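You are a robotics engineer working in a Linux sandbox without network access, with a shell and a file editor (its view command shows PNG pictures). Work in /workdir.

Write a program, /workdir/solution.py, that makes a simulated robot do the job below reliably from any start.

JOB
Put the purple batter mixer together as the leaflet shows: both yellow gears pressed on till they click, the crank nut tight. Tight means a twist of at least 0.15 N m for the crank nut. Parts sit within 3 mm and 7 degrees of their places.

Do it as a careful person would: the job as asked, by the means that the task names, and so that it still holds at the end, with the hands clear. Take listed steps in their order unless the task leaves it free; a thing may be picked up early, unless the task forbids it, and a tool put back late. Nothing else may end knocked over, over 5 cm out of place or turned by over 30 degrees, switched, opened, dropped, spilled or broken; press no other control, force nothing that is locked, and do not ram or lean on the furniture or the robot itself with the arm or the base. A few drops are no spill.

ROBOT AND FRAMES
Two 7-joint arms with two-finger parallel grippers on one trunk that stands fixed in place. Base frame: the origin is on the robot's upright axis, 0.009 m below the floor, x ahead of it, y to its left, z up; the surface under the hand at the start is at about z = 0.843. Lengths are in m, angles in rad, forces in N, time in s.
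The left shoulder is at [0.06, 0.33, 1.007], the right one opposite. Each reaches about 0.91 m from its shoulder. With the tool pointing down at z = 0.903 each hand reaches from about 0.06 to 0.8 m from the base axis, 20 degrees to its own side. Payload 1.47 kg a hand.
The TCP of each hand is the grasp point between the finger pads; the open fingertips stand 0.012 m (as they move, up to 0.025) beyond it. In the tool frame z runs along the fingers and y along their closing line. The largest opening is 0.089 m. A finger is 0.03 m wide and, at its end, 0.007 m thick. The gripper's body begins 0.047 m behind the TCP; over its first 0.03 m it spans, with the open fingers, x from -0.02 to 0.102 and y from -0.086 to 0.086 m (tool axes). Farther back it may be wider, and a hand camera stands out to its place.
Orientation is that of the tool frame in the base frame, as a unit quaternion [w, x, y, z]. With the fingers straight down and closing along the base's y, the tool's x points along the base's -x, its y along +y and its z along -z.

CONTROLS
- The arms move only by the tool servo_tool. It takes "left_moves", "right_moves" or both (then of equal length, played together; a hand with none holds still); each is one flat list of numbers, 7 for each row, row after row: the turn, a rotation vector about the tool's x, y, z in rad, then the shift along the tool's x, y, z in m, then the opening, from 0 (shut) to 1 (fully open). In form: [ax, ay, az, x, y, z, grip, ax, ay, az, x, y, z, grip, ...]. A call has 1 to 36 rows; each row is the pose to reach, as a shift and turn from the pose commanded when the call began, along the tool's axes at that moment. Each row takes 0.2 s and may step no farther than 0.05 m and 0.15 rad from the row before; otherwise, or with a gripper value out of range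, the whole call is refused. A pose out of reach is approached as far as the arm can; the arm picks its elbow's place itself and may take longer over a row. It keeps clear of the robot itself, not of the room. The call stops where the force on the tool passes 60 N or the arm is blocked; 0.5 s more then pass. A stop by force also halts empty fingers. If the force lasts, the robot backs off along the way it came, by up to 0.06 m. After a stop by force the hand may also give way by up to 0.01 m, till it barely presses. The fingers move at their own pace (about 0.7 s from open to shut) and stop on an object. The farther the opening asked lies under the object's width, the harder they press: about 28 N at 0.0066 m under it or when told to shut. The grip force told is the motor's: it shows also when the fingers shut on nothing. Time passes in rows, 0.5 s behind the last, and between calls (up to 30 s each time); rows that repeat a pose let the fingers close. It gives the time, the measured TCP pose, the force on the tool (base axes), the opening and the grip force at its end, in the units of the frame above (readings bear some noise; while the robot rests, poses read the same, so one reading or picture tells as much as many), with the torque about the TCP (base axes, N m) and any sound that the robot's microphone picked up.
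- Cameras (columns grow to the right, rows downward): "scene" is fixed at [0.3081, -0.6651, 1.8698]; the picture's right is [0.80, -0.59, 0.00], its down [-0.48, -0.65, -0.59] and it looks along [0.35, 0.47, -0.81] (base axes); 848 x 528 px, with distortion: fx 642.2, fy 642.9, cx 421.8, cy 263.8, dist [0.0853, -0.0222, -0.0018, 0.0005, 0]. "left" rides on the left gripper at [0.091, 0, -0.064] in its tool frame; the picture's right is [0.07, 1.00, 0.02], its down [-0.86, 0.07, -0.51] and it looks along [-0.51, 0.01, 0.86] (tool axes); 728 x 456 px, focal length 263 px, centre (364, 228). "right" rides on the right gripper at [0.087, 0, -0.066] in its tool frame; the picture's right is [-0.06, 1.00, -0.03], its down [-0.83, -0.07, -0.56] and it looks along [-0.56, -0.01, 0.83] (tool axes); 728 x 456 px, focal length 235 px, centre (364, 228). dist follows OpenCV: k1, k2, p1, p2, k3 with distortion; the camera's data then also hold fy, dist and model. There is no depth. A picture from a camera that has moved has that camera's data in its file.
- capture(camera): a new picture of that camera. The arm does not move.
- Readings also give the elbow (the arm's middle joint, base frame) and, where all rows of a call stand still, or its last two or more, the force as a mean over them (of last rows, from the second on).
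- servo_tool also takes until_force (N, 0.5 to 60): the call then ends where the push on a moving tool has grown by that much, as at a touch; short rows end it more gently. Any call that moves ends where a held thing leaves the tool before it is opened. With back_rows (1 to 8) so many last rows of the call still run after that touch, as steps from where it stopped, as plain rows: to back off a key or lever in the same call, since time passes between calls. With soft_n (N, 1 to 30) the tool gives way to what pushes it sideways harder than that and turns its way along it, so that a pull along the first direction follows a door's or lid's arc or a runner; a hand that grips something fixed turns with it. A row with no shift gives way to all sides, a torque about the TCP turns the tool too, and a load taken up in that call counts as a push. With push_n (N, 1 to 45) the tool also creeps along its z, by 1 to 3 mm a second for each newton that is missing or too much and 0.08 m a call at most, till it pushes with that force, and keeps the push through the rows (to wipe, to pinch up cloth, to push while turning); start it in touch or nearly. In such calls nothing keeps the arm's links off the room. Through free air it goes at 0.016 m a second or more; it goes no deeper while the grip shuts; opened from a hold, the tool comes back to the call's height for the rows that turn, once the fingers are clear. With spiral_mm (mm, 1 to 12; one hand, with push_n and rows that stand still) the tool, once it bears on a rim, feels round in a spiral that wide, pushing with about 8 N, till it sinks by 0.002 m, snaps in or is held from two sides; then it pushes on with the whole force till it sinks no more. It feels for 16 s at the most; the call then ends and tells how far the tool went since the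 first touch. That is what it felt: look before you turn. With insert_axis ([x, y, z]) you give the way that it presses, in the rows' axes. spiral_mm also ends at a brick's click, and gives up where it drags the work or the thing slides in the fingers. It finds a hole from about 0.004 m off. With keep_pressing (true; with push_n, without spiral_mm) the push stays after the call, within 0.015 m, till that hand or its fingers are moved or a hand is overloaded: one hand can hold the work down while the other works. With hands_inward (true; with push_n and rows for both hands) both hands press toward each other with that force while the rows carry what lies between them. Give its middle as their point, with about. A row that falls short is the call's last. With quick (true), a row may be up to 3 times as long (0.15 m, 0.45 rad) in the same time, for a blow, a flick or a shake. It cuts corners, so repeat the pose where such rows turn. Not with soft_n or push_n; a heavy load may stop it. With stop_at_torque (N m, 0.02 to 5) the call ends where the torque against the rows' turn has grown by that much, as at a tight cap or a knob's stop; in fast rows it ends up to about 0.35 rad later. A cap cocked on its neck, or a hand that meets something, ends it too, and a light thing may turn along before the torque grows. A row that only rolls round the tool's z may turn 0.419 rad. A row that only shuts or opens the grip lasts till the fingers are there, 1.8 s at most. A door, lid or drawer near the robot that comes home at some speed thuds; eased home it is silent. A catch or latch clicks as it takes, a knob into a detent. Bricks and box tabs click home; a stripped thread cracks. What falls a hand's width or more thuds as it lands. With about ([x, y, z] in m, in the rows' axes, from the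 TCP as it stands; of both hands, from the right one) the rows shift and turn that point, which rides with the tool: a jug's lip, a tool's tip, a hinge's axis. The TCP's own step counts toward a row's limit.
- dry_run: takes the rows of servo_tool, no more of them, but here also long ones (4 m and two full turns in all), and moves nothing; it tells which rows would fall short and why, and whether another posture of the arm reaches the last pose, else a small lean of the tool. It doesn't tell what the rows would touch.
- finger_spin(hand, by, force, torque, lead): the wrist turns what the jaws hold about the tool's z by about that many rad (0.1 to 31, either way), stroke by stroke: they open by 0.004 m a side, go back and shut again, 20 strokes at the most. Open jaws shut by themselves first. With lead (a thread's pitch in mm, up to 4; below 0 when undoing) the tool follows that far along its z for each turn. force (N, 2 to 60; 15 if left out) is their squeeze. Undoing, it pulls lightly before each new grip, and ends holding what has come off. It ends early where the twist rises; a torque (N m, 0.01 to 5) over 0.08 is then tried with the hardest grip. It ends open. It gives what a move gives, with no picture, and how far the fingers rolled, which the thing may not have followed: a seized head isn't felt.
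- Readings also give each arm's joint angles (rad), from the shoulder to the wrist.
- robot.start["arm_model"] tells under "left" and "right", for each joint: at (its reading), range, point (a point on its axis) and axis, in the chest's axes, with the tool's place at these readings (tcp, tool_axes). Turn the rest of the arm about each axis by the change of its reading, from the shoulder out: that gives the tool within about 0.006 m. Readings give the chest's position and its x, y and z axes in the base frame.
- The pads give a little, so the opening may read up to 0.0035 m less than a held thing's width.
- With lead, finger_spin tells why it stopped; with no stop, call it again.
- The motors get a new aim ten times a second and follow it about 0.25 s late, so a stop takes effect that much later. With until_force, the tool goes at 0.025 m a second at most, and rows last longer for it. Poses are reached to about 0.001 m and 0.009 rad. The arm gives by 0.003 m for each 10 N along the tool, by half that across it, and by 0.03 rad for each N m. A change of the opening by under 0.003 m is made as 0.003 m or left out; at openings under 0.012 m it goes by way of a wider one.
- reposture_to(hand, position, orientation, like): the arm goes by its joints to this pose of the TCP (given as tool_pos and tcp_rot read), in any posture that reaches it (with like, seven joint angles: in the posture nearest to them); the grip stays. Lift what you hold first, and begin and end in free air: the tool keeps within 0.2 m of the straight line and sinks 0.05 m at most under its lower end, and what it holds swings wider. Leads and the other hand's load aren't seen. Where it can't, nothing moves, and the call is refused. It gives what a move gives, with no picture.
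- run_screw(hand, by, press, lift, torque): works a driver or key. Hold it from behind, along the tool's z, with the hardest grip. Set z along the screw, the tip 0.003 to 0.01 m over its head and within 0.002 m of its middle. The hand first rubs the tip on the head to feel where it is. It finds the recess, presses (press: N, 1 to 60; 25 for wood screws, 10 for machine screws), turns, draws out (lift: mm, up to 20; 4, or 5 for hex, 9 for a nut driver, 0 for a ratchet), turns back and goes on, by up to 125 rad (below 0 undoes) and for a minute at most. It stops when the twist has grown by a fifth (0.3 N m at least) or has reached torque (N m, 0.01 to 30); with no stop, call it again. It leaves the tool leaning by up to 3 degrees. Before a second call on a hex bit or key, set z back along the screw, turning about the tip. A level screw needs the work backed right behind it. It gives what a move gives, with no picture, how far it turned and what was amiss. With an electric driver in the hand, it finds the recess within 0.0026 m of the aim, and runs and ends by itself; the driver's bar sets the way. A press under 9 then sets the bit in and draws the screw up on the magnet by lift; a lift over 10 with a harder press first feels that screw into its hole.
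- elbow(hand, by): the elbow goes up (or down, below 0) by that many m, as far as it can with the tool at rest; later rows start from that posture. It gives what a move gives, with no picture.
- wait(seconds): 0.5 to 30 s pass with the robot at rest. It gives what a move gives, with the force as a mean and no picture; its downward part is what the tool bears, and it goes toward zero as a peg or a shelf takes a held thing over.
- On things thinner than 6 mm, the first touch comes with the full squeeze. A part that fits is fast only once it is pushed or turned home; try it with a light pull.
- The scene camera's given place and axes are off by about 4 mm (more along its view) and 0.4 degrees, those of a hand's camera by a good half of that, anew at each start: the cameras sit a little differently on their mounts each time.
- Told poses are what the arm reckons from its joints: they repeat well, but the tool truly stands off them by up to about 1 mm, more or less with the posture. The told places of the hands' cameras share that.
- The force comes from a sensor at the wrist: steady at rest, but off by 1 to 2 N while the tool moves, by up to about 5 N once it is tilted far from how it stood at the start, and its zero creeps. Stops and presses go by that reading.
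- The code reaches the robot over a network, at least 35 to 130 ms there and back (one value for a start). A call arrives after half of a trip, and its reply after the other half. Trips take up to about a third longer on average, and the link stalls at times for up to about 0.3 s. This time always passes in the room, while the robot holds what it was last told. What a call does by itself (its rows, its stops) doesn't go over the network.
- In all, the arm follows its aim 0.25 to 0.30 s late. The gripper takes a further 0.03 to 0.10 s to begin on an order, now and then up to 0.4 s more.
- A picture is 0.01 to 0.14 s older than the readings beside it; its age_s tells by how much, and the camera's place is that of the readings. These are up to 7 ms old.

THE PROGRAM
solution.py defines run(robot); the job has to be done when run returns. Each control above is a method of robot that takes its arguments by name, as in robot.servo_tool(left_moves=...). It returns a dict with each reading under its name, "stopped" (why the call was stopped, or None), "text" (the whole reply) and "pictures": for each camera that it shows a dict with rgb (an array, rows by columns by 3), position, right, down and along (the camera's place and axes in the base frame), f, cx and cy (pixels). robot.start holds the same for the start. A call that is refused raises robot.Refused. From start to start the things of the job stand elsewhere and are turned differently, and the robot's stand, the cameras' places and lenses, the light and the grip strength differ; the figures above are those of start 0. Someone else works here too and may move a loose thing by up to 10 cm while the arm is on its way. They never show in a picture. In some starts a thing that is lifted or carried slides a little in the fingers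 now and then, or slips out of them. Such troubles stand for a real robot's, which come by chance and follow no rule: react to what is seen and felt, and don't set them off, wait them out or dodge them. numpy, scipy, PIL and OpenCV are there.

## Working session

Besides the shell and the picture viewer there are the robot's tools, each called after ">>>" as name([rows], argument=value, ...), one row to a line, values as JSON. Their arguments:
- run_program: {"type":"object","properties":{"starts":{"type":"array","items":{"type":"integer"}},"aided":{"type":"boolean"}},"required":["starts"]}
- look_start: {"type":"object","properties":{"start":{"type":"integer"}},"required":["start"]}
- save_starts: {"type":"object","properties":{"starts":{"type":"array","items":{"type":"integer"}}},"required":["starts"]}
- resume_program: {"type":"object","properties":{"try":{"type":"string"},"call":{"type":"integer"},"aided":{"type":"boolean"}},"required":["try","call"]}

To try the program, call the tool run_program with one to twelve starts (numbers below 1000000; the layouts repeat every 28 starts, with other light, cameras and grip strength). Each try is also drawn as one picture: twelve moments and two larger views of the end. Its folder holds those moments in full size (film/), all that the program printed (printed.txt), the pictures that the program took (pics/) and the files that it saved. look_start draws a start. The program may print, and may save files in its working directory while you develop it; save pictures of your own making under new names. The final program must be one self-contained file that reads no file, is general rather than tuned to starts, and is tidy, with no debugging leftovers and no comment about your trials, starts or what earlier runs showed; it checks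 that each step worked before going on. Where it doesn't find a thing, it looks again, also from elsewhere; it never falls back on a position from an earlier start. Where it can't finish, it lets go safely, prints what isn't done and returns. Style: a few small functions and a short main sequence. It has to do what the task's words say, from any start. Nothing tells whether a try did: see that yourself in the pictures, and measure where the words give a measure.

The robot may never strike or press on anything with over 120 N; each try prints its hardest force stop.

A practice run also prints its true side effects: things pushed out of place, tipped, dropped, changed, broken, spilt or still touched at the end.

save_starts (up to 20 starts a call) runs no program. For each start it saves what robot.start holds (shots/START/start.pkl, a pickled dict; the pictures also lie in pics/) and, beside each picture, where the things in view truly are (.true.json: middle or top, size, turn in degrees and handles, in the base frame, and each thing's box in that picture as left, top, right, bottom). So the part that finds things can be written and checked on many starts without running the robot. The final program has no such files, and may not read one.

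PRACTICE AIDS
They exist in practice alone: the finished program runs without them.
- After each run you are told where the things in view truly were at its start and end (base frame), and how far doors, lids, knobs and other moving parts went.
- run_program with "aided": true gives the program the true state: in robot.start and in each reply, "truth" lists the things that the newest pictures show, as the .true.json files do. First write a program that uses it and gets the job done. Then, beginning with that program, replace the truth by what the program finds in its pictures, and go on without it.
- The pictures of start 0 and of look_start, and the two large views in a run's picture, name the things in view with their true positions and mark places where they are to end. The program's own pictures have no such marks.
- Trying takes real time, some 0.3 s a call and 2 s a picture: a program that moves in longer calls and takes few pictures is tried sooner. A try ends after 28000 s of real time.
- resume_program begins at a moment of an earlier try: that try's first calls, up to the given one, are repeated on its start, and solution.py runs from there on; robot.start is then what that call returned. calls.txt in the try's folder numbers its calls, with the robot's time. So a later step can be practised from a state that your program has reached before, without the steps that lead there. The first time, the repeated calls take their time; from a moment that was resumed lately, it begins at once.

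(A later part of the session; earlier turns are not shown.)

```bash
cd /workdir && cat src/00_head.py src/05_edges.py src/06_shapes.py src/10_view.py
```

```text
"""Assembles the batter mixer as its leaflet shows: beaters, lid, small gears, drive gear, crank, nut."""
import contextlib
import copy
import functools
import itertools
import re
from typing import NamedTuple

import cv2
import numpy as np
from scipy import ndimage
from scipy.spatial.transform import Rotation

UP = np.array([0.0, 0.0, 1.0])
RANDOM = np.random.default_rng(0)
MOUNT_DOUBT = (0.002, 0.002, 0.004, 0.004, 0.004, 0.004)      # of a camera's told place (m) and axes (rad)
BOWL_DOUBT = (0.01, 0.01, 0.01, 0, 0, 0.1, 0.03, 0.05)        # of the bowl's place, turn and scale
GRIP_DOUBT = (0.0002, 0.001, 0.001, 0.001, 0.003, 0.03)       # of a held part's place and turn in the fingers


class Trouble(Exception):
    """Something didn't go as it should."""


def unit(v):
    return v / (np.linalg.norm(v, axis=-1, keepdims=True) + 1e-12)


def dot(a, b):
    return (a * b).sum(-1, keepdims=True)


def wrap(angle, period=2 * np.pi):
    return (angle + period / 2) % period - period / 2


def heading(v):
    return np.arctan2(v[..., 1], v[..., 0])


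def turned(yaw, tilt=0.0):
    return Rotation.from_euler("ZX", (yaw, tilt)).as_matrix()


def span(half, step):
    return np.arange(-round(half / step), round(half / step) + 1) * step


def box(*ranges):
    return np.array(list(itertools.product(*ranges)), float)


def lattice(low, high, step):
    return np.stack(np.meshgrid(*map(np.arange, low, high, np.broadcast_to(step, 3)), indexing="ij"), -1)


# ---------------------------------------------------------------- outlines, in mm at a bowl of 150 x 95 mm
# An edge is a point, a direction, a radius (for the side of a cylinder), the change of Lab colour from its outside
# to its inside, and the face that it borders: the top, the bottom or none.

ANY, LIGHT, DARK = (0, 0, 0), (1, 0, 0), (-1, 0, 0)
PURPLE, GREEN, YELLOW = (-0.3, 0.85, -0.5), (-0.3, -0.8, 0.6), (0.3, 0, 1)


def ring(radius, z, sense=ANY, count=24, x=0):
    a = np.arange(count) * 2 * np.pi / count
    return np.array([[x + radius * c, radius * s, z, -s, c, 0, 0, *sense, 1] for c, s in zip(np.cos(a), np.sin(a))])


def line(a, b, sense=ANY, count=6, radius=0):
    way = np.subtract(b, a)
    return np.array([[*(a + way * (k + 0.5) / count), *unit(way), radius, *sense, radius == 0] for k in range(count)])


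def square(half, z, sense=ANY, count=5):
    corners = [(-half, -half, z), (half, -half, z), (half, half, z), (-half, half, z)]
    return np.vstack([line(corners[k - 1], corners[k], sense, count) for k in range(4)])


def wire(radius, corners, sense=ANY, count=2):
    pairs = [*itertools.pairwise(corners), *itertools.pairwise(corners[::-1])]
    return np.vstack([line(a, b, sense, count, radius) for a, b in pairs])


def rod(radius, z0, z1, sense=ANY, count=6, x=0):
    return wire(radius, [(x, 0, z0), (x, 0, z1)], sense, count)


def around(count, edges):
    turns = (turned(2 * np.pi * k / count).T for k in range(count))
    return np.vstack([np.c_[edges[:, :3] @ turn, edges[:, 3:6] @ turn, edges[:, 6:]] for turn in turns])


def teeth(count, root, tip, z, sense):
    flanks = line((root, -1.7, z), (tip, -0.7, z), sense, 2), line((tip, 0.7, z), (root, 1.7, z), sense, 2)
    return around(count, np.vstack(flanks))


def under(edges):
    """The same edges as those of a bottom face."""
    return edges * (1, 1, 1, -1, -1, -1, 1, 1, 1, 1, -1)


def shifted(edges, x, z):
    return edges + np.r_[x, 0, z, np.zeros(8)]


SOCKET_Z, RIM_Z, LID_Z, BOSS_Z, POST_Z = 25.2, 95, 88.7, 15.5, 70
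SIDES = (34.5, -34.5)
BEATER_SLOPE = 0.195        # of its shaft, when it lies on two wires and its top end
RIM = ring(75, RIM_Z, PURPLE, 48)
SOCKETS = np.vstack([ring(8, SOCKET_Z, LIGHT, 20, x) for x in SIDES])
DISC = ring(76.5, 13.5, LIGHT, 60)
HOLES = np.vstack([ring(3.2, BOSS_Z, DARK, 12, x) for x in SIDES])
BOSSES = np.vstack([ring(10.25, BOSS_Z, LIGHT, 20, x) for x in SIDES])
POST = rod(3.75, 42, 66, ANY, 8)
COLLAR = np.vstack([rod(6, 66, 81, LIGHT, 10), ring(6, 82, LIGHT, 24), under(ring(6, 65, LIGHT, 24))])
HUB = np.vstack([ring(3, 20, DARK, 16), ring(7.8, 20, YELLOW, 20)])


class Kind(NamedTuple):
    name: str
    edges: np.ndarray       # what the cameras see of it
    bulk: np.ndarray        # what must not be run into
    colour: tuple = ANY     # its telling patch of colour,
    mark: tuple = ()        # with that patch's place and radius
    falls: tuple = ()       # the tilts at which it rests, other than upright
    period: float = 0       # the turn after which it fits again; 0 if it is round
    grip: tuple = ()        # its width between the pads, and the fingertips' height at even turns round it
    fallen_grips: tuple = ()    # such widths, and x and z of the pads' middle, for when it lies; the surest first


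BOWL = Kind("bowl", np.vstack([RIM, ring(72, RIM_Z, DARK, 60), SOCKETS]),
            np.vstack([ring(74, RIM_Z, count=90), ring(66, 10), SOCKETS]))
BEATER = Kind("beater",
              np.vstack([rod(2.9, 2, 22), rod(2.9, 30, 60, count=4), rod(2.9, 85, 116), COLLAR,
                         ring(2.5, 118, count=12), under(ring(2.5, 0, count=12)),
                         around(4, wire(1.2, [(5, 0, 25.5), (17, 0, 27), (20.5, 0, 33), (20.5, 0, 47), (8, 0, 61.5)]))]),
              np.vstack([line((0, 0, -3), (0, 0, 121), count=20), *(ring(25 - z / 5.5, z, count=12) for z in (27, 38, 49))]),
              LIGHT, (0, 0, 73.5, 7), (1.3, 1.45, 1.6, 1.77), 0, (12, (69,) * 16), ((12, 0, 78), (6, 0, 106), (32, 0, 40)))
LID = Kind("lid", np.vstack([DISC, HOLES, BOSSES, POST]),
           np.vstack([DISC, ring(70, 0, count=40), ring(35, BOSS_Z), ring(4, POST_Z, count=6)]
                     + [line((-22, y, 40), (22, y, 40)) for y in (-58, 58)]),
           LIGHT, (0, 0, 13, 70), (), np.pi, (7.5, (30,) * 16))
GEAR = Kind("small gear",
            np.vstack([HUB, teeth(10, 9.5, 13, 5, YELLOW), rod(7.8, 10, 20, YELLOW, 4), under(ring(3, 0, DARK, 16)),
                       under(teeth(10, 9.5, 13, 0, YELLOW))]),
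            np.vstack([ring(13.3, 0, count=12), ring(13.3, 8, count=12), ring(7.8, 20, count=8)]),
            YELLOW, (0, 0, 9, 10), (1.6, 2.0, np.pi), 0, (15.6, (10,) * 16), ((25, 0, 14),))
DRIVE = Kind("drive gear",
             np.vstack([square(4.15, 40, DARK, 8), teeth(20, 21, 24.5, 8, GREEN), under(teeth(20, 21, 24.5, 0, GREEN)),
                        rod(13.5, 10, 24, GREEN, 4), rod(8, 26, 40, GREEN, 4), under(ring(4.15, 0, DARK, 32))]),
             np.vstack([ring(24.8, 0), ring(24.8, 8), ring(13.5, 24, count=12), square(7.4, 40, count=2)]),
             GREEN, (0, 0, 10, 20), (2.05, np.pi), np.pi / 2, (14.8, (26.5,) * 4), ((49, 0, 14),))
CRANK = Kind("crank",
             np.vstack([square(7.75, 16, DARK, 7), square(12.45, 16), line((16, -7, 6), (44, -7, 6)),
                        line((44, 7, 6), (16, 7, 6)), rod(9.2, 12, 32, PURPLE, x=56), ring(9, 34, PURPLE, 16, 56)]),
             np.vstack([square(12.5, 0, count=3), square(12.5, 16, count=3), line((12, 0, 0), (67, 0, 0)),
                        ring(9.2, 36, count=8, x=56)]),
             PURPLE, (56, 0, 22, 10), (1.6, -1.6), np.pi, (25, (3, 8) * 2), ((18.5, 56, 27),))
NUT = Kind("crank nut",
           np.vstack([ring(4.05, 16, DARK, 16), ring(5.6, 16, YELLOW, 20), ring(13, 15, PURPLE, 30),
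                      rod(13, 1, 15, PURPLE, 4), under(ring(13, 1, PURPLE, 30))]),
           np.vstack([ring(13, 0, count=12), ring(13, 16, count=12)]),
           PURPLE, (0, 0, 8, 12), (np.pi / 2,), 0, (25.5, (6,) * 16), ((25.5, 0, 14),))


# ---------------------------------------------------------------- pictures

def sample(image, pixels):
    """Bilinear values of an image at an array of pixels; zero outside it."""
    flat = pixels.reshape(-1, 2).astype(np.float32)
    rows = np.resize(flat, (len(flat) // 200 + 1, 200, 2))
    values = cv2.remap(image, rows, None, cv2.INTER_LINEAR)
    return values.reshape(-1, *image.shape[2:])[:len(flat)].reshape(pixels.shape[:-1] + image.shape[2:])


class View:
    """A picture, balanced so that the table is mid grey, with its camera and that camera's mounting error."""

    def __init__(self, picture, error, table, hidden=()):
        self.data, self.error = picture, error
        rgb = picture["rgb"].astype(np.float32)
        self.open = np.ones(rgb.shape[:2], np.uint8)
        self.open = self.hiding(*map(self.project, hidden)).open
        pixels = self.project(lattice((0.33, -0.4, table), (0.8, 0.4, table + 0.001), 0.01))
        shown = sample(rgb, pixels)[sample(self.open, pixels) > 0]
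        grey = shown[np.ptp(shown, axis=1) < 0.3 * shown.mean(1)]
        rgb *= 0.45 / (np.median(grey, axis=0) if len(grey) > 50 else np.median(rgb[self.open > 0]))
        self.lab = cv2.cvtColor(cv2.GaussianBlur(np.minimum(rgb, 1), (0, 0), 0.7), cv2.COLOR_RGB2Lab)

    def hiding(self, *shapes):
        """The same view, but for what lies within each of these sets of pixels."""
        view = copy.copy(self)
        for pixels in shapes:
            view.open = cv2.fillConvexPoly(view.open.copy(), cv2.convexHull(pixels.astype(np.int32)), 0)
        return view

    def frame(self):
        told = np.array([self.data[k] for k in ("right", "down", "along")])
        return self.data["position"] + self.error[:3] @ told, cv2.Rodrigues(self.error[3:])[0] @ told

    def project(self, points):
        centre, frame = self.frame()
        d, local = self.data, (points - centre) @ frame.T
        depth = np.maximum(local[..., 2], 0.004)
        x, y = np.clip(local[..., 0] / depth, -30, 30), np.clip(local[..., 1] / depth, -30, 30)
        if "dist" in d:
            k1, k2, p1, p2, k3 = d["dist"]
            r = np.minimum(x * x + y * y, 1.5)
            gain = 1 + r * (k1 + r * (k2 + r * k3)) + 2 * (p1 * y + p2 * x)
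            x, y = x * gain + p2 * r, y * gain + p1 * r
        return np.stack([d["cx"] - 0.5 + d["f"] * x, d["cy"] - 0.5 + d.get("fy", d["f"]) * y], -1)

    def shows(self, point):
        return sample(self.open, self.project(point[None]))[0] > 0

    def pixels(self, length, point):
        """How many pixels a length at this point covers."""
        return length * self.data["f"] / np.linalg.norm(point - self.data["position"])

    def tinted(self, colour, size=0):
        """Where the picture shows a colour; LIGHT means lighter than what lies within `size` pixels."""
        light, a, b = cv2.split(self.lab)
        if colour == LIGHT:
            ground = cv2.morphologyEx(light, cv2.MORPH_OPEN, np.ones((int(size) + 3,) * 2))
            ground = np.maximum(ground, np.float32(np.interp(size, (60, 150), (38, 54))))
            return cv2.dilate(np.clip((light - ground) / 16, 0, 1) * (np.hypot(a, b) < 14), None)
        masks = {PURPLE: (a > 11) & (b < -0.25 * a) & (b > -1.2 * a), GREEN: (a < -11) & (b > 4),
                 YELLOW: (b > 20) & (b > 0.6 * light) & (a < 0.3 * b)}
        return masks[colour].astype(np.float32)

    def busy(self):
        """Where the picture shows something other than bare table."""
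        light, a, b = cv2.split(cv2.GaussianBlur(self.lab, (0, 0), 1.0))
        detail = np.abs(light - cv2.GaussianBlur(light, (0, 0), 3))
        odd = (detail > 0.4 + 3 * np.median(detail)) | (np.hypot(a, b) > 11) | (abs(light - 50) > 22)
        labels = ndimage.label(cv2.morphologyEx(odd.astype(np.uint8), cv2.MORPH_CLOSE, np.ones((21, 21))) == 0)[0]
        return ((labels == 0) | (np.bincount(labels.ravel())[labels] < labels.size / 20)).astype(np.float32)
```

```bash
cd /workdir && cat src/20_match.py src/35_room.py
```

```text
# ---------------------------------------------------------------- matching outlines to pictures

class Body(NamedTuple):
    """A part in the room: its foot point, its axes, and its scale across and along its own axis."""
    kind: Kind
    pos: np.ndarray
    axes: np.ndarray
    scale: np.ndarray

    def at(self, x=0.0, y=0.0, z=0.0):
        return self.pos + self.axes @ (self.scale[[0, 0, 1]] * (x, y, z))

    def points(self, edges):
        return self.pos[..., None, :] + edges[:, :3] * self.scale[[0, 0, 1]] @ np.swapaxes(self.axes, -1, -2)

    def moved(self, change, basis=np.eye(3)):
        """Shifted (3), turned (3) and rescaled (2) by `change`; a list of changes gives as many bodies in one."""
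        change = np.asarray(change, float)
        turn = Rotation.from_rotvec(change[..., 3:6] @ basis.T).as_matrix()
        gain = 1 + change[6:8] if change.shape == (8,) else 1
        pos = self.mark + turn @ (self.pos - self.mark) + change[..., :3] @ basis.T
        return Body(self.kind, pos, turn @ self.axes, self.scale * gain)

    def covers(self, points, margin=0.0):
        """For the bowl: whether the points lie in it or over it."""
        return np.linalg.norm(points[..., :2] - self.pos[:2], axis=-1) < 75 * self.scale[0] + margin

    def showing(self, *edges):
        return self._replace(kind=self.kind._replace(edges=np.vstack(edges)))

    @property
    def mark(self):
        return self.at(*self.kind.mark[:3])

    @property
    def bulk(self):
        return self.points(self.kind.bulk)

    @property
    def yaw(self):
        return heading(self.axes[:, 0])

    @property
    def tilt(self):
        return np.arccos(np.clip(self.axes[2, 2], -1, 1))

    @property
    def toppled(self):
        """Whether it has to be stood up before it can be fitted."""
        return self.tilt > 0.6 and self.kind is not BEATER


def outline(body, view):
    """Pixels of the body's edges in a view, and the picture's inward normals there; zero where an edge is hidden."""
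    edges, points = body.kind.edges, body.points(body.kind.edges)
    along, sight = edges[:, 3:6] @ np.swapaxes(body.axes, -1, -2), view.frame()[0] - points
    points = points + unit(np.cross(along, sight)) * edges[:, 6:7] * body.scale[0]
    face = edges[:, 10:] * body.axes[..., None, :, 2]
    flank_shows = ((np.cross(along, face) * sight).sum(-1) > 0) & (edges[:, 7] > -1)
    sign = np.where((face * sight).sum(-1) >= 0, 1.0, -1.0 * flank_shows)
    pixels = view.project(points)
    tangent = unit(view.project(points + 1e-4 * along) - pixels)
    return pixels, tangent[..., ::-1] * (1, -1) * (sign * sample(view.open, pixels))[..., None]


def contrast(body, view, pixels, normals, gap):
    """The step in colour across the outline, counted in the sense that each edge should have."""
    step = sample(view.lab, pixels + gap * normals) - sample(view.lab, pixels - gap * normals)
    sense = body.kind.edges[:, 7:10]
    return np.where(sense.any(1), (step * sense).sum(-1), np.maximum(np.linalg.norm(step, axis=-1) - 2, 0))


def search(body, views, changes, gap=0.001, basis=np.eye(3)):
    """The one of the changed bodies whose outline the views show best."""
    scores = []
    for chunk in np.array_split(changes, len(changes) * len(body.kind.edges) // 100000 + 1):
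        bodies, score = body.moved(chunk, basis), np.zeros(len(chunk))
        for view in views:
            strength = contrast(body, view, *outline(bodies, view), max(1.3, view.pixels(gap, body.mark)))
            score += np.maximum(np.tanh(strength / 12), -0.2).sum(1)
        scores.append(score)
    return body.moved(changes[np.concatenate(scores).argmax()], basis)


def grid(*ranges):
    """All combinations of up to six ranges (shifts, then turns) as changes for `search`."""
    ranges += (0,) * (6 - len(ranges))
    return np.stack(np.meshgrid(*ranges), -1).reshape(-1, 6).astype(float)


def nearest_edges(body, view, reach):
    """Per outline point: its pixel, its normal, the way along the normal to the picture's edge, and a weight."""
    pixels, normals = outline(body, view)
    steps = np.arange(-reach, reach + 0.1, 0.5)
    profile = contrast(body, view, pixels + steps[:, None, None] * normals, normals, 1.0)
    left, mid, right = profile[:-2], profile[1:-1], profile[2:]
    peaks = np.tanh(mid / 12) * ((mid > left) & (mid >= right) & (mid > 2.5))
    best = (peaks * (1 - 0.5 * (steps[1:-1, None] / reach) ** 2)).argmax(0), np.arange(len(pixels))
    way = steps[1:-1][best[0]] + 0.25 * (right - left)[best] / np.maximum((2 * mid - left - right)[best], 1e-6)
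    return pixels, normals, np.clip(way, -reach, reach), peaks[best]


def refine(body, views, freedom, reach=4, basis=np.eye(3), cameras=()):
    """Least-squares fit of the outline to the views; `freedom` is the doubt in the body's shift, turn and scale.

    The mounting errors listed in `cameras` are fitted along with it, in place."""
    doubt = np.r_[freedom, np.zeros(8 - len(freedom)), np.tile(MOUNT_DOUBT, len(cameras))]
    free, start = np.flatnonzero(doubt), [error.copy() for error in cameras]

    def apply(x):
        for k, error in enumerate(cameras):
            error[:] = start[k] + (x * doubt)[8 + 6 * k:14 + 6 * k]
        return body.moved((x * doubt)[:8], basis)

    x = np.zeros(len(doubt))
    for band in (reach, reach, (reach + 2) // 2, 2, 2):
        found = [nearest_edges(apply(x), view, band) for view in views]
        pixels, normals, way, weight = (np.concatenate(part) for part in zip(*found))
        nudged = (apply(x + 1e-3 * np.eye(len(x))[k]) for k in free)
        slope = np.array([((np.concatenate([outline(b, v)[0] for v in views]) - pixels) * normals).sum(1) / 1e-3
                          for b in nudged])
        step = np.zeros(len(free))
        for width in band * np.array([1, 0.5, 0.25, 0.25]):
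            trust = slope * weight / (1 + ((way - step @ slope) / width) ** 2) ** 2
            step = np.linalg.solve(trust @ slope.T + np.eye(len(free)), trust @ way - x[free])
        x[free] += step
    return apply(x)


def support(body, views):
    """The share of the body's outline that the views show."""
    hits = total = 0
    for view in views:
        _, normals, way, weight = nearest_edges(body, view, 2)
        hits += (np.minimum(2 * weight, 1) * (abs(way) < 1.2)).sum()
        total += normals.any(1).sum()
    return hits / max(total, len(body.kind.edges) / 2)


def track(body, views):
    """The body fitted anew where it has moved by a few mm at most."""
    near, lean = span(0.006, 0.0015), 0.1 * (body.tilt > 0.2)
    body = search(body, views, grid(near, near, span(0.003, 0.003), 0, 0, span(0.18, 0.06)), 0.0015)
    return refine(body, views, (0.003, 0.003, 0.002, lean, lean, 0.05), reach=5)


# ---------------------------------------------------------------- what is in the way

CORNER, CELL, BARRED = np.array([0.1, -0.8]), 0.0025, 100
COLUMNS = lattice((*CORNER + 0.005, 0), (1.1, 0.8, 0.265), 0.01)


def skyline(views, table):
    """Over a 1 cm grid: the greatest height of things that the views allow, and where the table lies bare."""
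    share = votes(COLUMNS + table * UP, views, [view.busy for view in views], 1e-3)
    gaps = np.cumsum(ndimage.maximum_filter(share, (1, 1, 2)) < 0.75, 2)
    labels = ndimage.label(ndimage.binary_opening(share[..., 0] < 0.75, iterations=2))[0]
    bare = labels == np.bincount(labels[25:65, 50:110].ravel(), minlength=2)[1:].argmax() + 1
    top = cv2.fillConvexPoly(np.zeros(bare.shape), cv2.convexHull(np.argwhere(bare.T).astype(np.int32)), 1)
    heights = 0.01 * (gaps < 3).sum(2) * (share[..., 0] > 0.75) * ndimage.binary_erosion(top, iterations=2)
    return np.minimum(heights, leaflet_slope(views, table)), bare


def leaflet_slope(views, table):
    """A bound on the heights where the leaflet stands, which is wide and white and leans back."""
    paper = votes(COLUMNS[:, :, 0] + table * UP, views, [np.float32(view.lab[..., 0] > 60) for view in views])
    sheet = ndimage.binary_opening(ndimage.uniform_filter(paper, 5) > 0.4, np.ones((6, 22)))
    sheet = ndimage.binary_dilation(sheet, np.ones((15, 3)))
    return np.where(sheet, 0.03 + 0.013 * np.cumsum(np.cumsum(sheet & (paper > 0.25), 0) > 0, 0), 1)


def footprint(body, margin):
    """The cells of the 1 cm grid that lie under a body or within `margin` of it."""
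    corners = cv2.convexHull(((body.bulk[:, :2] - CORNER) / 0.01).astype(np.int32)[:, ::-1].copy())
    covered = cv2.fillConvexPoly(np.zeros(COLUMNS.shape[:2]), corners, 1)
    return ndimage.distance_transform_edt(covered == 0) <= margin / 0.01


def cells(points):
    index = np.clip(((points[..., :2] - CORNER) / CELL).astype(int), 0, (399, 639))
    return index[..., 0], index[..., 1]


def grown(heights, sideways, upward):
    disc = cv2.getStructuringElement(cv2.MORPH_ELLIPSE, (2 * round(sideways / CELL) + 1,) * 2)
    return cv2.dilate((heights + upward * (heights > 0)).astype(np.float32), disc)


class Room:
    """Height maps of the known bodies, which bar the way, and of the other things, whose heights are upper bounds."""

    def __init__(self, table, clutter, bodies):
        known, clutter = np.zeros((400, 640)), np.kron(clutter, np.ones((4, 4)))
        for body in bodies:
            np.maximum.at(known, cells(body.bulk), body.bulk[:, 2] - table)
        both = np.maximum(known, clutter)
        self.table, self.for_arm = table, grown(both, 0.05, 0.05)
        self.levels = [(BARRED, grown(known, 0.004, 0)), (1.5, grown(clutter, 0.005, 0.005)),
                       (0.3, grown(both, 0.01, 0.006)), (0.1, grown(both, 0.022, 0.018))]

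    def cost(self, hand, poses, width, held=None):
        """For each pose: how near the hand, its load and its arm come to things and to the ends of the arm's reach."""
        shape = hand_shape(0) + np.multiply.outer(width, hand_shape(1) - hand_shape(0))
        shape = shape if held is None else np.vstack([shape, held.bulk])
        points = poses[:, None, :3] + shape @ np.swapaxes(tool_axes(poses), 1, 2) - self.table * UP
        where = cells(points)
        cost = sum(weight * np.sqrt((points[..., 2] < heights[where]).sum(1)) for weight, heights in self.levels)
        strain, links = hand.arm(poses)
        height = links[..., 2] - self.table
        return cost + strain + 3 * (height < self.for_arm[cells(links)]).sum(1) + BARRED * (height < 0.065).any(1)
```

```bash
cd /workdir && cat src/40_hand.py src/50_plan.py src/55_steps.py
```

```text
# ---------------------------------------------------------------- the hands
# A pose is x, y, z of the TCP, the heading of the camera's side, the fingers' lean toward it, and their lean sideways.

FLIP = np.diag([1.0, -1.0, -1.0])
OPENING, TIP = 0.089, 0.025         # the widest opening; how far nearly shut fingertips stand beyond the TCP
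UPPER_ARM, FOREARM = 0.2977, 0.3512
PARK = (0.36, 0.48)                 # where the left hand waits; the right one waits opposite
GIVE = 0.00015                      # of the arm across the tool, in m for each N


def tool_axes(pose):
    angles = np.asarray(pose, float)[..., 3:] * (1, -1, 1)
    return (Rotation.from_euler("ZYX", angles.reshape(-1, 3)).as_matrix() @ FLIP).reshape(angles.shape + (3,))


def pose_of(pos, axes):
    angles = Rotation.from_matrix((axes @ FLIP).reshape(-1, 3, 3)).as_euler("ZYX") * (1, -1, 1)
    return np.concatenate([pos, angles.reshape(pos.shape)], -1)


def raised(pose, by):
    return pose + np.r_[by * UP, 0, 0, 0]


@functools.cache
def hand_shape(width):
    """Points on the fingers, the gripper's body and the camera, in the tool frame."""
    finger = ((0, 25), (7, 25), (0, 12), (13, 12), (13, 0), (13, -10), (13, -20), (26, -27), (38, -35), (50, -42))
    solids = [box(span(15, 7.5), np.multiply((1, -1), 500 * width + y), [z]) for y, z in finger]
    solids += [box(span(28, 14), span(52, 13), [-46]), box((-36, 36), span(52, 13), (-75, -100, -130, -160)),
               box([-64], span(18, 18), (-84, -105, -125)), box(range(44, 115, 14), span(22, 11), [-64]),
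               box([114], span(22, 11), (-85, -105))]
    return np.vstack(solids) / 1000


class Hand:
    def __init__(self, robot, side):
        self.robot, self.side, self.sign = robot, side, 1 if side == "left" else -1
        self.shoulder = np.add(robot.start["chest position"], robot.start["arm_model"][side]["point"][0])
        self.error, self.grip, self.held, self.clicks = np.zeros(6), 1.0, None, 0
        self.tare, self.sag, self.bracing = np.zeros((2, 3)), np.zeros(2), np.zeros(2)
        self.read(robot.start)
        self.aim = self.pose

    def read(self, reply):
        self.reply, self.pos = reply, np.array(reply[self.side + "_tool_pos"])
        self.axes = Rotation.from_quat(np.roll(reply[self.side + "_tcp_rot"], -1)).as_matrix()
        self.pose, self.width = pose_of(self.pos, self.axes), reply[self.side + "_grip_width"]
        self.force, self.torque = np.array([reply[self.side + "_ft_force"], reply[self.side + "_wrist_torque"]]) - self.tare
        self.clicks += bool(re.search("heard.*(snap|click)", reply["text"]))

    def zero(self):
        """Counts force and torque from what they are now."""
        self.tare += (self.force, self.torque)
        self.force, self.torque = np.zeros((2, 3))

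    @property
    def twist(self):
        """The torque about the held part's upright."""
        return (self.torque + np.cross(self.pos - self.load.pos, self.force))[2]

    @property
    def load(self):
        """The held part where it is in the room; `held` is the same in the tool frame."""
        return self.held._replace(pos=self.pos + self.axes @ self.held.pos, axes=self.axes @ self.held.axes)

    @load.setter
    def load(self, part):
        self.held = part._replace(pos=(part.pos - self.pos) @ self.axes, axes=self.axes.T @ part.axes)

    def look(self, table):
        """A new view, with the fingers and the gripper's body masked out."""
        self.read(self.robot.wait(seconds=0.5))
        picture = self.robot.capture(camera=self.side)["pictures"][self.side]
        half, tip = self.width / 2, TIP + 0.002 if self.width < 0.08 else 0.015
        solids = [box((-0.02, 0.031), (-0.06, 0.06), (-0.08, -0.044))]
        for s in (1, -1):
            solids.append(box((-0.017, 0.017), (s * (half - 0.001), s * (half + 0.012)), (-0.03, tip)))
            solids.append(box((-0.02, 0.022), (s * half, s * (half + 0.04)), (-0.08, tip - 0.037)))
        return View(picture, self.error, table, [self.pos + s @ self.axes.T for s in solids])

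    def swivel(self, pose):
        """The pose's heading against the way out from the shoulder; the wrist ends near half a turn either way."""
        return wrap(pose[..., 3] - heading(pose[..., :3] - 0.247 * tool_axes(pose)[..., 2] - self.shoulder))

    def posture(self, poses):
        """For each pose, with the elbow up: the wrist's and the elbow's places, and the last three joints' angles."""
        across, _, along = np.moveaxis(tool_axes(poses), 2, 0)
        flange = poses[:, :3] - 0.247 * along - self.shoulder
        forearm = unit(flange * (1, 1, 0))
        for _ in range(4):
            offset = unit(forearm - along * dot(forearm, along))
            wrist = flange - 0.076 * offset
            side, length = unit(np.cross(UP, wrist)), np.linalg.norm(wrist, axis=1, keepdims=True)
            bend = np.arccos(np.clip((length ** 2 + FOREARM ** 2 - UPPER_ARM ** 2) / (2 * length * FOREARM), -1, 1))
            to_wrist, forearm = ((np.cos(a) * wrist + np.sin(a) * np.cross(side, wrist)) / length for a in (bend, bend + 0.22))
        angles = (np.arctan2(dot(along, side), dot(along, np.cross(side, forearm))), np.arccos(dot(along, forearm)),
                  np.arctan2(dot(across, np.cross(offset, along)), dot(across, offset)))
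        return wrist, wrist - FOREARM * to_wrist, np.hstack(angles)

    def arm(self, poses):
        """For each pose: how near the arm is to its limits, and points along its wrist and forearm."""
        wrist, elbow, angles = self.posture(poses)
        length, flange = np.linalg.norm(wrist, axis=1), poses[:, :3] - 0.247 * tool_axes(poses)[..., 2] - self.shoulder
        other_arm = np.linspace(self.shoulder[:2], np.multiply(PARK, (1, self.sign)), 5) * (1, -1) - self.shoulder[:2]
        bent, apart = length < 0.58, np.linalg.norm(flange[:, None, :2] - other_arm, axis=2).min(1)
        limits = ((length, 0.6, 0.642), (-np.hypot(wrist[:, 0], wrist[:, 1]), -0.15, -0.1), (-wrist[:, 0], -0.12, -0.06),
                  (abs(angles[:, 0]) * bent, 1.6, 2.3), (-angles[:, 1] - ~bent, -0.5, -0.25),
                  (abs(angles[:, 2]) * bent, 2, 2.7), (abs(self.swivel(poses)), 2.2, 2.7), (-apart, -0.26, -0.18))
        strain = sum(np.interp(value, (easy, end, end + 0.005, end + 1), (0, 1.5, BARRED, 20 * BARRED))
                     for value, easy, end in limits)
        links = [0.75 * flange + 0.25 * (poses[:, :3] - self.shoulder), flange, *np.linspace(wrist, elbow, 5)]
        return strain, self.shoulder + np.stack(links, 1)

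    def lift_elbow(self):
        """Takes the elbow back to its highest place if it has drifted off it."""
        if self.reply[self.side + "_elbow"][2] < (self.shoulder + self.posture(self.pose[None])[1][0])[2] - 0.008:
            self.read(self.robot.elbow(hand=self.side, by=0.3))

    def uncross(self):
        """Takes the shoulder out of its mirrored posture, in which its joints are near their ends."""
        joints, way = self.reply[self.side + "_joint angles"], heading(self.posture(self.pose[None])[0][0])
        if abs(joints[2]) > 1.5:
            with contextlib.suppress(self.robot.Refused):
                self.read(self.robot.reposture_to(
                    hand=self.side, position=self.pos.tolist(), orientation=list(self.reply[self.side + "_tcp_rot"]),
                    like=[float(way), -joints[1], 0, *joints[3:]]))
                self.aim = self.pose

    def unwind(self, pose):
        """Goes to a pose from one with the camera toward the trunk, turning away from the nearer end of the wrist."""
        start, side = self.aim.copy(), np.pi / 2 * np.sign(self.reply[self.side + "_joint angles"][6])
        start[3] = side + wrap(start[3] - side)
        self.play(np.linspace(start, pose, 30))

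    def play(self, poses, **options):
        """Runs through the poses, one a row, and keeps track of the commanded pose, from which rows count."""
        poses, axes, width = np.array(poses), tool_axes(self.aim), self.width
        turns = Rotation.from_matrix(axes.T @ tool_axes(poses)).as_rotvec()
        rows = np.c_[turns, (poses[:, :3] - self.aim[:3]) @ axes, np.full(len(poses), self.grip)]
        self.read(self.robot.servo_tool(**{self.side + "_moves": rows.ravel().tolist()}, **options))
        miss, gain = wrap(self.pose - poses[-1]), np.array([0.4, 0.4, 0.4, 0.1, 0.1, 0.1])
        if "now the measured one" in self.reply["text"] or np.abs(miss[3:]).max() > 0.06:
            gain[:], self.bracing = 1, np.zeros(2)
        elif options or np.linalg.norm(miss[:3]) > 0.002:
            gain = np.r_[np.full(2, np.linalg.norm(miss[:2]) > 0.002 and options.keys() <= {"until_force"}), 1, 0, 0, 0]
        self.aim = poses[-1] + gain * miss
        if self.held and (self.width < 0.002 or "left the tool" in self.reply["text"]):
            self.held = None
            raise Trouble("the part slipped out of the fingers")
        if self.held and self.width < width - 0.004:
            raise Trouble("the part slid in the fingers")
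        return self.reply["stopped"]

    def between(self, a, b, step):
        """Rows from one pose to another, turning the way round that the wrist allows."""
        way, swivel = b - a, self.swivel(b) - self.swivel(a)
        way[3] = swivel + wrap(way[3] - swivel)
        count = int(max(np.linalg.norm(way[:3]) / step, np.abs(way[3:]).sum() / 0.14)) + 1
        return a + np.arange(1, count + 1)[:, None] / count * way

    def move(self, pose, step=0.015, **options):
        """Goes straight to a pose; tells whether one of the options ended the move before that."""
        start, rows = self.aim, self.between(self.aim, np.asarray(pose, float), step)
        for chunk in np.array_split(rows, len(rows) // 36 + 1):
            stopped = self.play(chunk, **options)
            if stopped and options:
                return True
            if stopped or np.abs(wrap(self.pose - chunk[-1]) / np.repeat((0.01, 0.06), 3)).max() > 1:
                self.play(self.between(self.aim, start, step)[:36])
                raise Trouble(f"the {self.side} hand didn't get to its pose")
        return False

    def touch(self, pose, force=3):
        self.zero()
        self.sag = np.zeros(2)
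        return self.move(pose, 0.0015, until_force=force)

    def jaws(self, width):
        self.grip, self.held = min(width / OPENING, 1), None
        self.play([self.aim] * 2)

    def press(self, force, poses=None, **options):
        """Pushes straight down, standing still or running through the poses, braced against the arm's sideways sag."""
        poses, bracing = [self.aim] * 7 if poses is None else poses, force * self.sag
        self.aim, self.bracing = self.aim + np.r_[bracing - self.bracing, 0, 0, 0, 0], bracing
        stopped = self.play(poses, push_n=force, insert_axis=(-UP @ self.axes).tolist(), **options)
        if force >= 10 and not stopped:
            self.sag += 0.7 * (self.pos - self.aim[:3] - GIVE * self.force)[:2] / force
        return stopped


# ---------------------------------------------------------------- grips

PLAY = 0.018        # by how much the jaws open wider than a part


def pinch(anchor, depth, yaw, lean):
    """The pose at which the pads reach `depth` below a point and have it midway between their edges."""
    pose, slope, side = np.array([0, 0, 0, yaw, lean, 0.0]), np.tan(abs(lean)) + 1e-9, 1 if lean >= 0 else -1
    ahead = (min(depth / slope, 0.03 / np.cos(lean) - depth * slope) - depth * slope) / 2
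    pose[:3] = anchor - turned(yaw) @ (side * ahead, 0, depth) - tool_axes(pose) @ (-side * 0.015, 0, TIP)
    return pose


def footward(part):
    return heading(-part.axes[:, 2] if part.tilt < 2.8 else part.pos)


def grips(part, table):
    """The poses in which a hand can take a part, standing or fallen, and the part's width between the pads in each."""
    if part.tilt < 0.2:
        width, heights = part.kind.grip
        yaws = np.arange(len(heights)) * 2 * np.pi / len(heights) + part.yaw * (len(heights) == 4)
        ways = [(pinch(part.at(z=z) + 0.004 * UP, 0.004, yaw, lean), width)
                for z, yaw in zip(heights, yaws) for lean in (0, 0.12, 0.25, 0.45, 0.65, 0.85, 1)]
    else:
        anchors = [(part.at(x, 0, z), width) for width, x, z in part.kind.fallen_grips]
        ways = [(pinch(anchor, np.clip(anchor[2] - table - 0.003, 0.002, 0.011), footward(part) + back, lean), width)
                for anchor, width in anchors for back in (0, np.pi) for lean in (-0.6, -0.3, 0, 0.3, 0.6, 0.8, 1, 1.08, 1.16)]
    poses, widths = map(np.array, zip(*ways))
    return poses, widths * part.scale[0]


def spun(body, turns, spots=None):
    """The body turned about the upright by each of the angles, as many bodies in one; also moved to each spot."""
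    axes = Rotation.from_rotvec(np.outer(turns, UP)).as_matrix()
    if spots is None:
        return body._replace(pos=np.tile(body.pos, (len(axes), 1)), axes=axes @ body.axes)
    base = np.r_[body.bulk[:, :2].mean(0), body.bulk[:, 2].min()]
    pos = spots[:, None] + axes @ (body.pos - base)
    return body._replace(pos=pos.reshape(-1, 3), axes=np.tile(axes @ body.axes, (len(spots), 1, 1)))


def carried(poses, part, goals):
    """For each goal and each grip on the part: the hand's pose once the part is at that goal."""
    turns = goals.axes @ part.axes.T
    pos = goals.pos[:, None] + (poses[:, :3] - part.pos) @ np.swapaxes(turns, 1, 2)
    return pose_of(pos, turns[:, None] @ tool_axes(poses))


def righted(part):
    """A fallen part turned toward upright, as far as a hand near the table can turn it."""
    return part.moved(np.r_[0, 0, 0, turned(footward(part))[:, 1] * min(part.tilt, 1.4)])


# ---------------------------------------------------------------- the leaflet's steps

class Step(NamedTuple):
    """Heights are those of the part's foot over the bowl's foot, in the outlines' units."""
    kind: Kind
    x: float
    entry: float            # from here on the part is lowered by feel
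    seat: float
    force: float            # the push that takes it home
    mixer: np.ndarray       # what shows of the mixer before this step

    def goal(self, mixer):
        return Body(self.kind, mixer.at(self.x, 0, self.seat), mixer.axes, mixer.scale)

    def goals(self, mixer):
        return spun(self.goal(mixer), np.arange(0, 6.28, self.kind.period or np.pi / 12))

    def gap(self, part, mixer):
        return part.pos[2] - self.goal(mixer).pos[2]

    def entered(self, part, mixer):
        """Whether the part stands well on its shaft or in its socket."""
        aside = np.linalg.norm((part.pos - self.goal(mixer).pos)[:2])
        halfway = (self.entry - self.seat) * mixer.scale[1] / 2
        return part.kind is self.kind and aside < 0.006 and part.tilt < 0.3 and abs(self.gap(part, mixer)) < halfway


ARMED = np.vstack([BOWL.edges[:-len(SOCKETS)]] + [shifted(COLLAR, x, 5) for x in SIDES])
COVERED = shifted(np.vstack([DISC, BOSSES, POST]), 0, LID_Z)
GEARED = np.vstack([shifted(np.vstack([DISC, POST[2:-2]]), 0, LID_Z)] + [shifted(HUB, x, 104) for x in SIDES])
STEPS = [*(Step(BEATER, x, 30, 5, 3, BOWL.edges) for x in SIDES),
         Step(LID, 0, 127, LID_Z, 12, ARMED),
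         *(Step(GEAR, x, 127, 104, 45, COVERED) for x in SIDES),
         Step(DRIVE, 0, 163, 104.3, 5, GEARED),
         Step(CRANK, 0, 170, 128.3, 6, GEARED),
         Step(NUT, 0, 175, 145.8, 20, GEARED)]
```

```bash
cd /workdir && cat src/60_bench.py
```

```text
# ---------------------------------------------------------------- the table as far as it is known

SWEEP = ((0.36, 0.38, 0.35), (0.5, 0.46, 0.6), (0.66, 0.36, 0.6), (0.66, 0.12, 0.6), (0.48, 0.07, 0.6), (0.35, 0.12, 0.35))
RELAY = 4       # the cost of setting a part down to take it anew


class Bench:
    def __init__(self, robot):
        self.robot, self.hands = robot, [Hand(robot, "left"), Hand(robot, "right")]
        self.table = min(hand.pos[2] for hand in self.hands) - 0.3
        self.clutter, self.bare = np.zeros(COLUMNS.shape[:2]), None
        self.mixer, self.loose, self.done = None, [], []
        self.skew = 0.0     # how far the lid has turned in the bowl

    @property
    def step(self):
        return STEPS[min(len(self.done), len(STEPS) - 1)]

    def bodies(self, without=None):
        fitted = [step.goal(self.mixer) for step in self.done]
        return [self.mixer, *fitted, *(part for part in self.loose if part is not without)]

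    def room(self, without=None):
        return Room(self.table, self.clutter, self.bodies(without))

    def note_obstacle(self, points):
        """Enters points at which something was felt into the map."""
        np.maximum.at(self.clutter, tuple(index // 4 for index in cells(points)), points[:, 2] - self.table + 0.005)

    def replace(self, old, *new):
        self.loose = [part for part in self.loose if part is not old] + list(new)

    # ---- getting about

    def go(self, hand, pose):
        """Takes a hand to a pose by the clearest of many routes."""
        room, routes = self.room(), []
        far = np.linalg.norm((pose - hand.aim)[:2]) > 0.14
        for k in range(100):
            ends = np.array([hand.aim, pose])
            ends[:, 2] = max(*ends[:, 2], self.table + 0.2 * far) + k % 5 * 0.05
            ends[:, :2] += unit(hand.shoulder[:2] - ends[:, :2]) * RANDOM.uniform(0, 0.002 * k, (2, 1)) * (k > 4)
            ends[0, 3:] = ends[k % 3 // 2, 3:]
            middle = np.median(hand.between(*ends, 0.01), 0) + RANDOM.normal(0, 0.001 * k, 6) * (1, 1, 0, 0, 2, 0)
            stops = [hand.aim, ends[0], *[middle] * (k > 40), ends[1], pose]
            rows = np.vstack([hand.between(a, b, 0.012) for a, b in itertools.pairwise(stops)])
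            cost = room.cost(hand, rows, hand.width, hand.held)
            over_bowl = self.mixer.covers(rows, 0.04).sum() if hand.held else 0
            routes.append((cost.sum() + 0.15 * len(rows) + 0.3 * over_bowl, cost - hand.arm(rows)[0], stops))
            if not far and cost.max() < cost[[0, -1]].max() + 0.3:
                break
        _, crowding, stops = min(routes, key=lambda route: route[0])
        if crowding.max() > crowding[0] + BARRED:
            raise Trouble(f"the way of the {hand.side} hand is barred")
        for stop in stops[1:]:
            if np.abs(wrap(stop - hand.aim)).max() > 0.002:
                sinking = stop[2] < min(hand.aim[2] - 0.012, self.table + 0.29)
                if hand.move(stop, 0.025, **{"until_force": 12} if sinking else {}):
                    raise Trouble(f"the {hand.side} hand met something on its way down")
                if not hand.held and stop[2] > self.table + 0.3:
                    hand.uncross()
                hand.lift_elbow()

    def near(self, hand, pose):
        """The free pose that is nearest to this one."""
        shifts = grid(span(0.14, 0.02), span(0.14, 0.02), (0, 0.02, 0.05))
        cost = self.room().cost(hand, pose + shifts, hand.width, hand.held)
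        return pose + shifts[np.argmin(cost + 25 * np.linalg.norm(shifts, axis=1))]

    def park(self, hand):
        if abs(hand.aim[1]) < 0.4 or hand.aim[0] > 0.42 or hand.aim[2] < self.table + 0.3:
            self.go(hand, np.array([PARK[0], PARK[1] * hand.sign, self.table + 0.32, 0, 0, 0]))

    def make_way(self, hand):
        self.park(self.hands[hand is self.hands[0]])

    def look_from(self, hand, poses):
        self.make_way(hand)
        views = []
        for pose in poses:
            self.go(hand, self.near(hand, np.array(pose)))
            views.append(hand.look(self.table))
        return views

    def glance(self, hand, pose, aside=0.045):
        """Views from either side of a pose, and from the pose itself."""
        back = -0.055 if pose[4] > -0.3 else 0.02
        shifts = np.array([(back, aside, 0.01), (back, -aside, 0.01), (0, 0, 0)]) @ turned(pose[3]).T
        return self.look_from(hand, pose + np.c_[shifts, np.zeros((3, 3))])

    # ---- looking round

    def find_mixer(self):
        """Spreads the arms and finds the bowl, from higher up if need be."""
        views, height = [hand.look(self.table) for hand in self.hands], max(hand.pos[2] for hand in self.hands) + 0.04
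        for hand in self.hands:
            hand.move(np.r_[hand.aim[:2], height, hand.aim[3:]], 0.03)
            hand.unwind(np.array([0.5, 0.3 * hand.sign, height, 0, 0, 0]))
            hand.lift_elbow()
        for inward in (0, 0.5, -0.4):
            for hand in self.hands:
                hand.move((0.44, 0.28 * hand.sign, height, -inward * hand.sign, 0.6, 0), 0.03)
                views.append(hand.look(self.table))
            views.append(View(self.robot.capture(camera="scene")["pictures"]["scene"], np.zeros(6), self.table))
            bowl = find_bowl(views, height)
            if max(support(refine(bowl, [view], BOWL_DOUBT[:3]), [view]) for view in views) > SURE:
                self.mixer, self.table = bowl, bowl.pos[2]
                return
        raise Trouble("the bowl isn't to be seen")

    def sweep(self, scatter=0.0):
        """Views of the whole table; `scatter` varies the places that they are taken from."""
        views = []
        for hand in self.hands:
            poses = np.array([(x, y * hand.sign, self.table + 0.32, 0, lean, 0) for x, y, lean in SWEEP])
            views += self.look_from(hand, poses + RANDOM.uniform(-scatter, scatter, poses.shape) * (1, 1, 0, 10, 0, 0))
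        return views

    def calibrate(self, views, felt=None):
        """Fits the bowl together with the mounting errors of the hands' cameras; `felt` is the table's height."""
        cameras = [hand.error for hand in self.hands]
        for reach in (8, 4):
            self.mixer = refine(fit_sockets(self.mixer, views), views, BOWL_DOUBT, reach, cameras=cameras)
        if felt and abs(felt - self.mixer.pos[2]) < 0.006:
            bowl = self.mixer._replace(pos=np.r_[self.mixer.pos[:2], felt])
            self.mixer = refine(bowl, views, np.r_[BOWL_DOUBT[:2], 0, BOWL_DOUBT[3:]], 8, cameras=cameras)
        self.table = self.mixer.pos[2]

    def feel_table(self):
        """The table's height, by a light touch on a free spot."""
        spot = self.spots(0.07)[0]
        hand = self.hands[int(spot[1] < 0)]
        self.make_way(hand)
        hand.jaws(0.02)
        self.go(hand, self.near(hand, np.r_[spot[:2], self.table + TIP + 0.02, 0, 0, 0]))
        height = hand.touch(np.r_[hand.aim[:2], self.table + TIP - 0.012, hand.aim[3:]]) and hand.pos[2] - TIP
        hand.move(raised(hand.aim, 0.15))
        hand.jaws(OPENING)
        return height

    def circle_bowl(self, hand):
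        """Close views of the bowl from several sides."""
        out = heading(self.mixer.pos - hand.shoulder)
        sides = ((-2, 0), (-0.7, 0.5), (0.7, 0), (2, -0.2))
        return self.look_from(hand, [np.r_[self.mixer.pos + 0.18 * UP, out + turn, lean, 0] for turn, lean in sides])

    def take_stock(self, views):
        """Finds the parts that are still to be fitted, and maps whatever else stands on the table."""
        self.loose, kinds = [], [step.kind for step in STEPS[len(self.done):]]
        for _, group in itertools.groupby(sorted(kinds, key=lambda kind: kind is not LID), id):
            kind, *more = group
            self.loose += find_parts(kind, views, self.bodies(), (0.22, -0.7), (1.02, 0.7), 1 + len(more))
        self.clutter, self.bare = skyline(views, self.table)
        for body in self.bodies():
            self.clutter[footprint(body, 0.025)] = 0
            self.bare |= footprint(body, 0.025)

    def survey(self):
        """Looks the whole table over; the first time, it calibrates the cameras too."""
        if self.bare is None:
            self.find_mixer()
            views = self.sweep()
            self.calibrate(views)
            self.take_stock(views)
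            felt = self.feel_table()
            self.calibrate(views + [view for hand in self.hands for view in self.circle_bowl(hand)], felt)
        else:
            views = self.sweep(0.05) + self.circle_bowl(self.hands[int(self.mixer.pos[1] < 0)])
            self.track_mixer(views)
        self.take_stock(views)

    def track_mixer(self, views):
        """Brings the mixer's place up to date; tells by how far it had moved."""
        before = self.mixer.showing(self.step.mixer)
        mixer = track(before, views)
        if support(mixer, views) < SURE:
            other = search(before, views, grid(span(0.12, 0.006), span(0.12, 0.006)), 0.008)
            other = refine(other, views, (0.01, 0.01), reach=12)
            other = track(search(other, views, grid(0, 0, 0, 0, 0, span(1.57, 0.03)), 0.002), views)
            mixer = max(mixer, other, key=lambda body: support(body, views))
        if support(mixer, views) < LIKELY:
            raise Trouble("the mixer isn't to be seen")
        self.mixer, moved = mixer, np.linalg.norm(mixer.pos - before.pos)
        if moved < 0.012 and any(step.kind is LID for step in self.done):
            self.skew += wrap(mixer.yaw - before.yaw, np.pi)
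        return moved

    def track_part(self, part, views):
        """The part where it is now, at or near its last place."""
        found = [track(part, views)]
        if support(found[0], views) < SURE:
            low, high = part.mark[:2] - 0.14, part.mark[:2] + 0.14
            found += find_parts(part.kind, views, self.bodies(part), low, high, 1)
        best = max(found, key=lambda body: support(body, views))
        best = best if self.mixer.covers(best.mark) else settled(best, views, self.table)
        if support(best, views) < LIKELY - 0.08 * best.toppled:
            raise Trouble(f"the {part.kind.name} isn't where it was")
        self.replace(part, best)
        return best

    # ---- choosing a hand and a grip

    def spots(self, radius, without=None):
        """Free spots just over the middle of the table."""
        free = self.bare & ~np.any([footprint(body, 0.01) for body in self.bodies(without)], 0)
        spots = COLUMNS[::4, ::4, 0].reshape(-1, 3) + (self.table + 0.012) * UP
        tight = np.maximum(radius - 0.01 * ndimage.distance_transform_edt(free)[::4, ::4].ravel(), 0)
        far = np.linalg.norm(spots[:, :2] - (0.5, 0), axis=1)
        return spots[np.argsort(far + 30 * tight + RANDOM.uniform(0, 0.2, len(spots)))[:14]]

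    def rests(self, part):
        """The part set down on free spots, in several headings."""
        return spun(part, np.arange(0, 6.28, np.pi / 5), self.spots(np.ptp(part.bulk[:, :2], axis=0).max() / 2 + 0.03, part))

    def costs(self, room, hand, poses, widths):
        """What it costs to go down to these poses, and to come up again."""
        flat, widths = poses.reshape(-1, 6), np.broadcast_to(widths, poses.shape[:-1]).ravel()
        cost = room.cost(hand, flat, widths + PLAY) + hand.arm(raised(flat, 0.06))[0] + 0.5 * abs(flat[:, 4])
        return (cost + BARRED * (abs(flat[:, 5]) > 0.5)).reshape(poses.shape[:-1])

    def plan(self, part, step, direct=True):
        """The cheapest way to the part's seat: its cost, the hand, the grip, and where to set the part down first."""
        room, (poses, widths) = self.room(part), grips(part, self.table)

        def costs(goals, leaning=0):
            ends = carried(poses, part, goals)
            return np.array([self.costs(room, hand, ends, widths) + leaning * abs(ends[..., 4]) for hand in self.hands])

        take = costs(spun(part, [0])) + RANDOM.uniform(0, 0.2, len(poses)) + 2 * (widths != widths[0])
        rests = self.rests(righted(part)) if part.toppled else None
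        if rests:
            finish = costs(rests)
        else:
            finish = costs(step.goals(self.mixer), 0 if part.kind is BEATER else 30) + BARRED * (widths != widths[0])
            finish = np.percentile(finish, 30 if part.kind is NUT else 0, 1, keepdims=True)
        total = take + finish + BARRED * (not direct and not rests)
        if total.min() > RELAY:
            spots = self.rests(part)
            there = costs(spots)
            relayed = take + there + (there + finish.min(1, keepdims=True)).min((0, 2))[:, None] + RELAY
            if relayed.min() < total.min():
                total, rests = relayed, spots
        hand, spot, grip = np.unravel_index(total.argmin(), total.shape)
        rest = rests and carried(poses, part, rests)[spot, grip]
        return Plan(total.min(), self.hands[hand], part, poses[grip], rest)


class Plan(NamedTuple):
    cost: float
    hand: Hand
    part: Body
    grip: np.ndarray
    rest: np.ndarray    # the pose in which the hand sets the part down on its way; None if it goes straight to its seat
```

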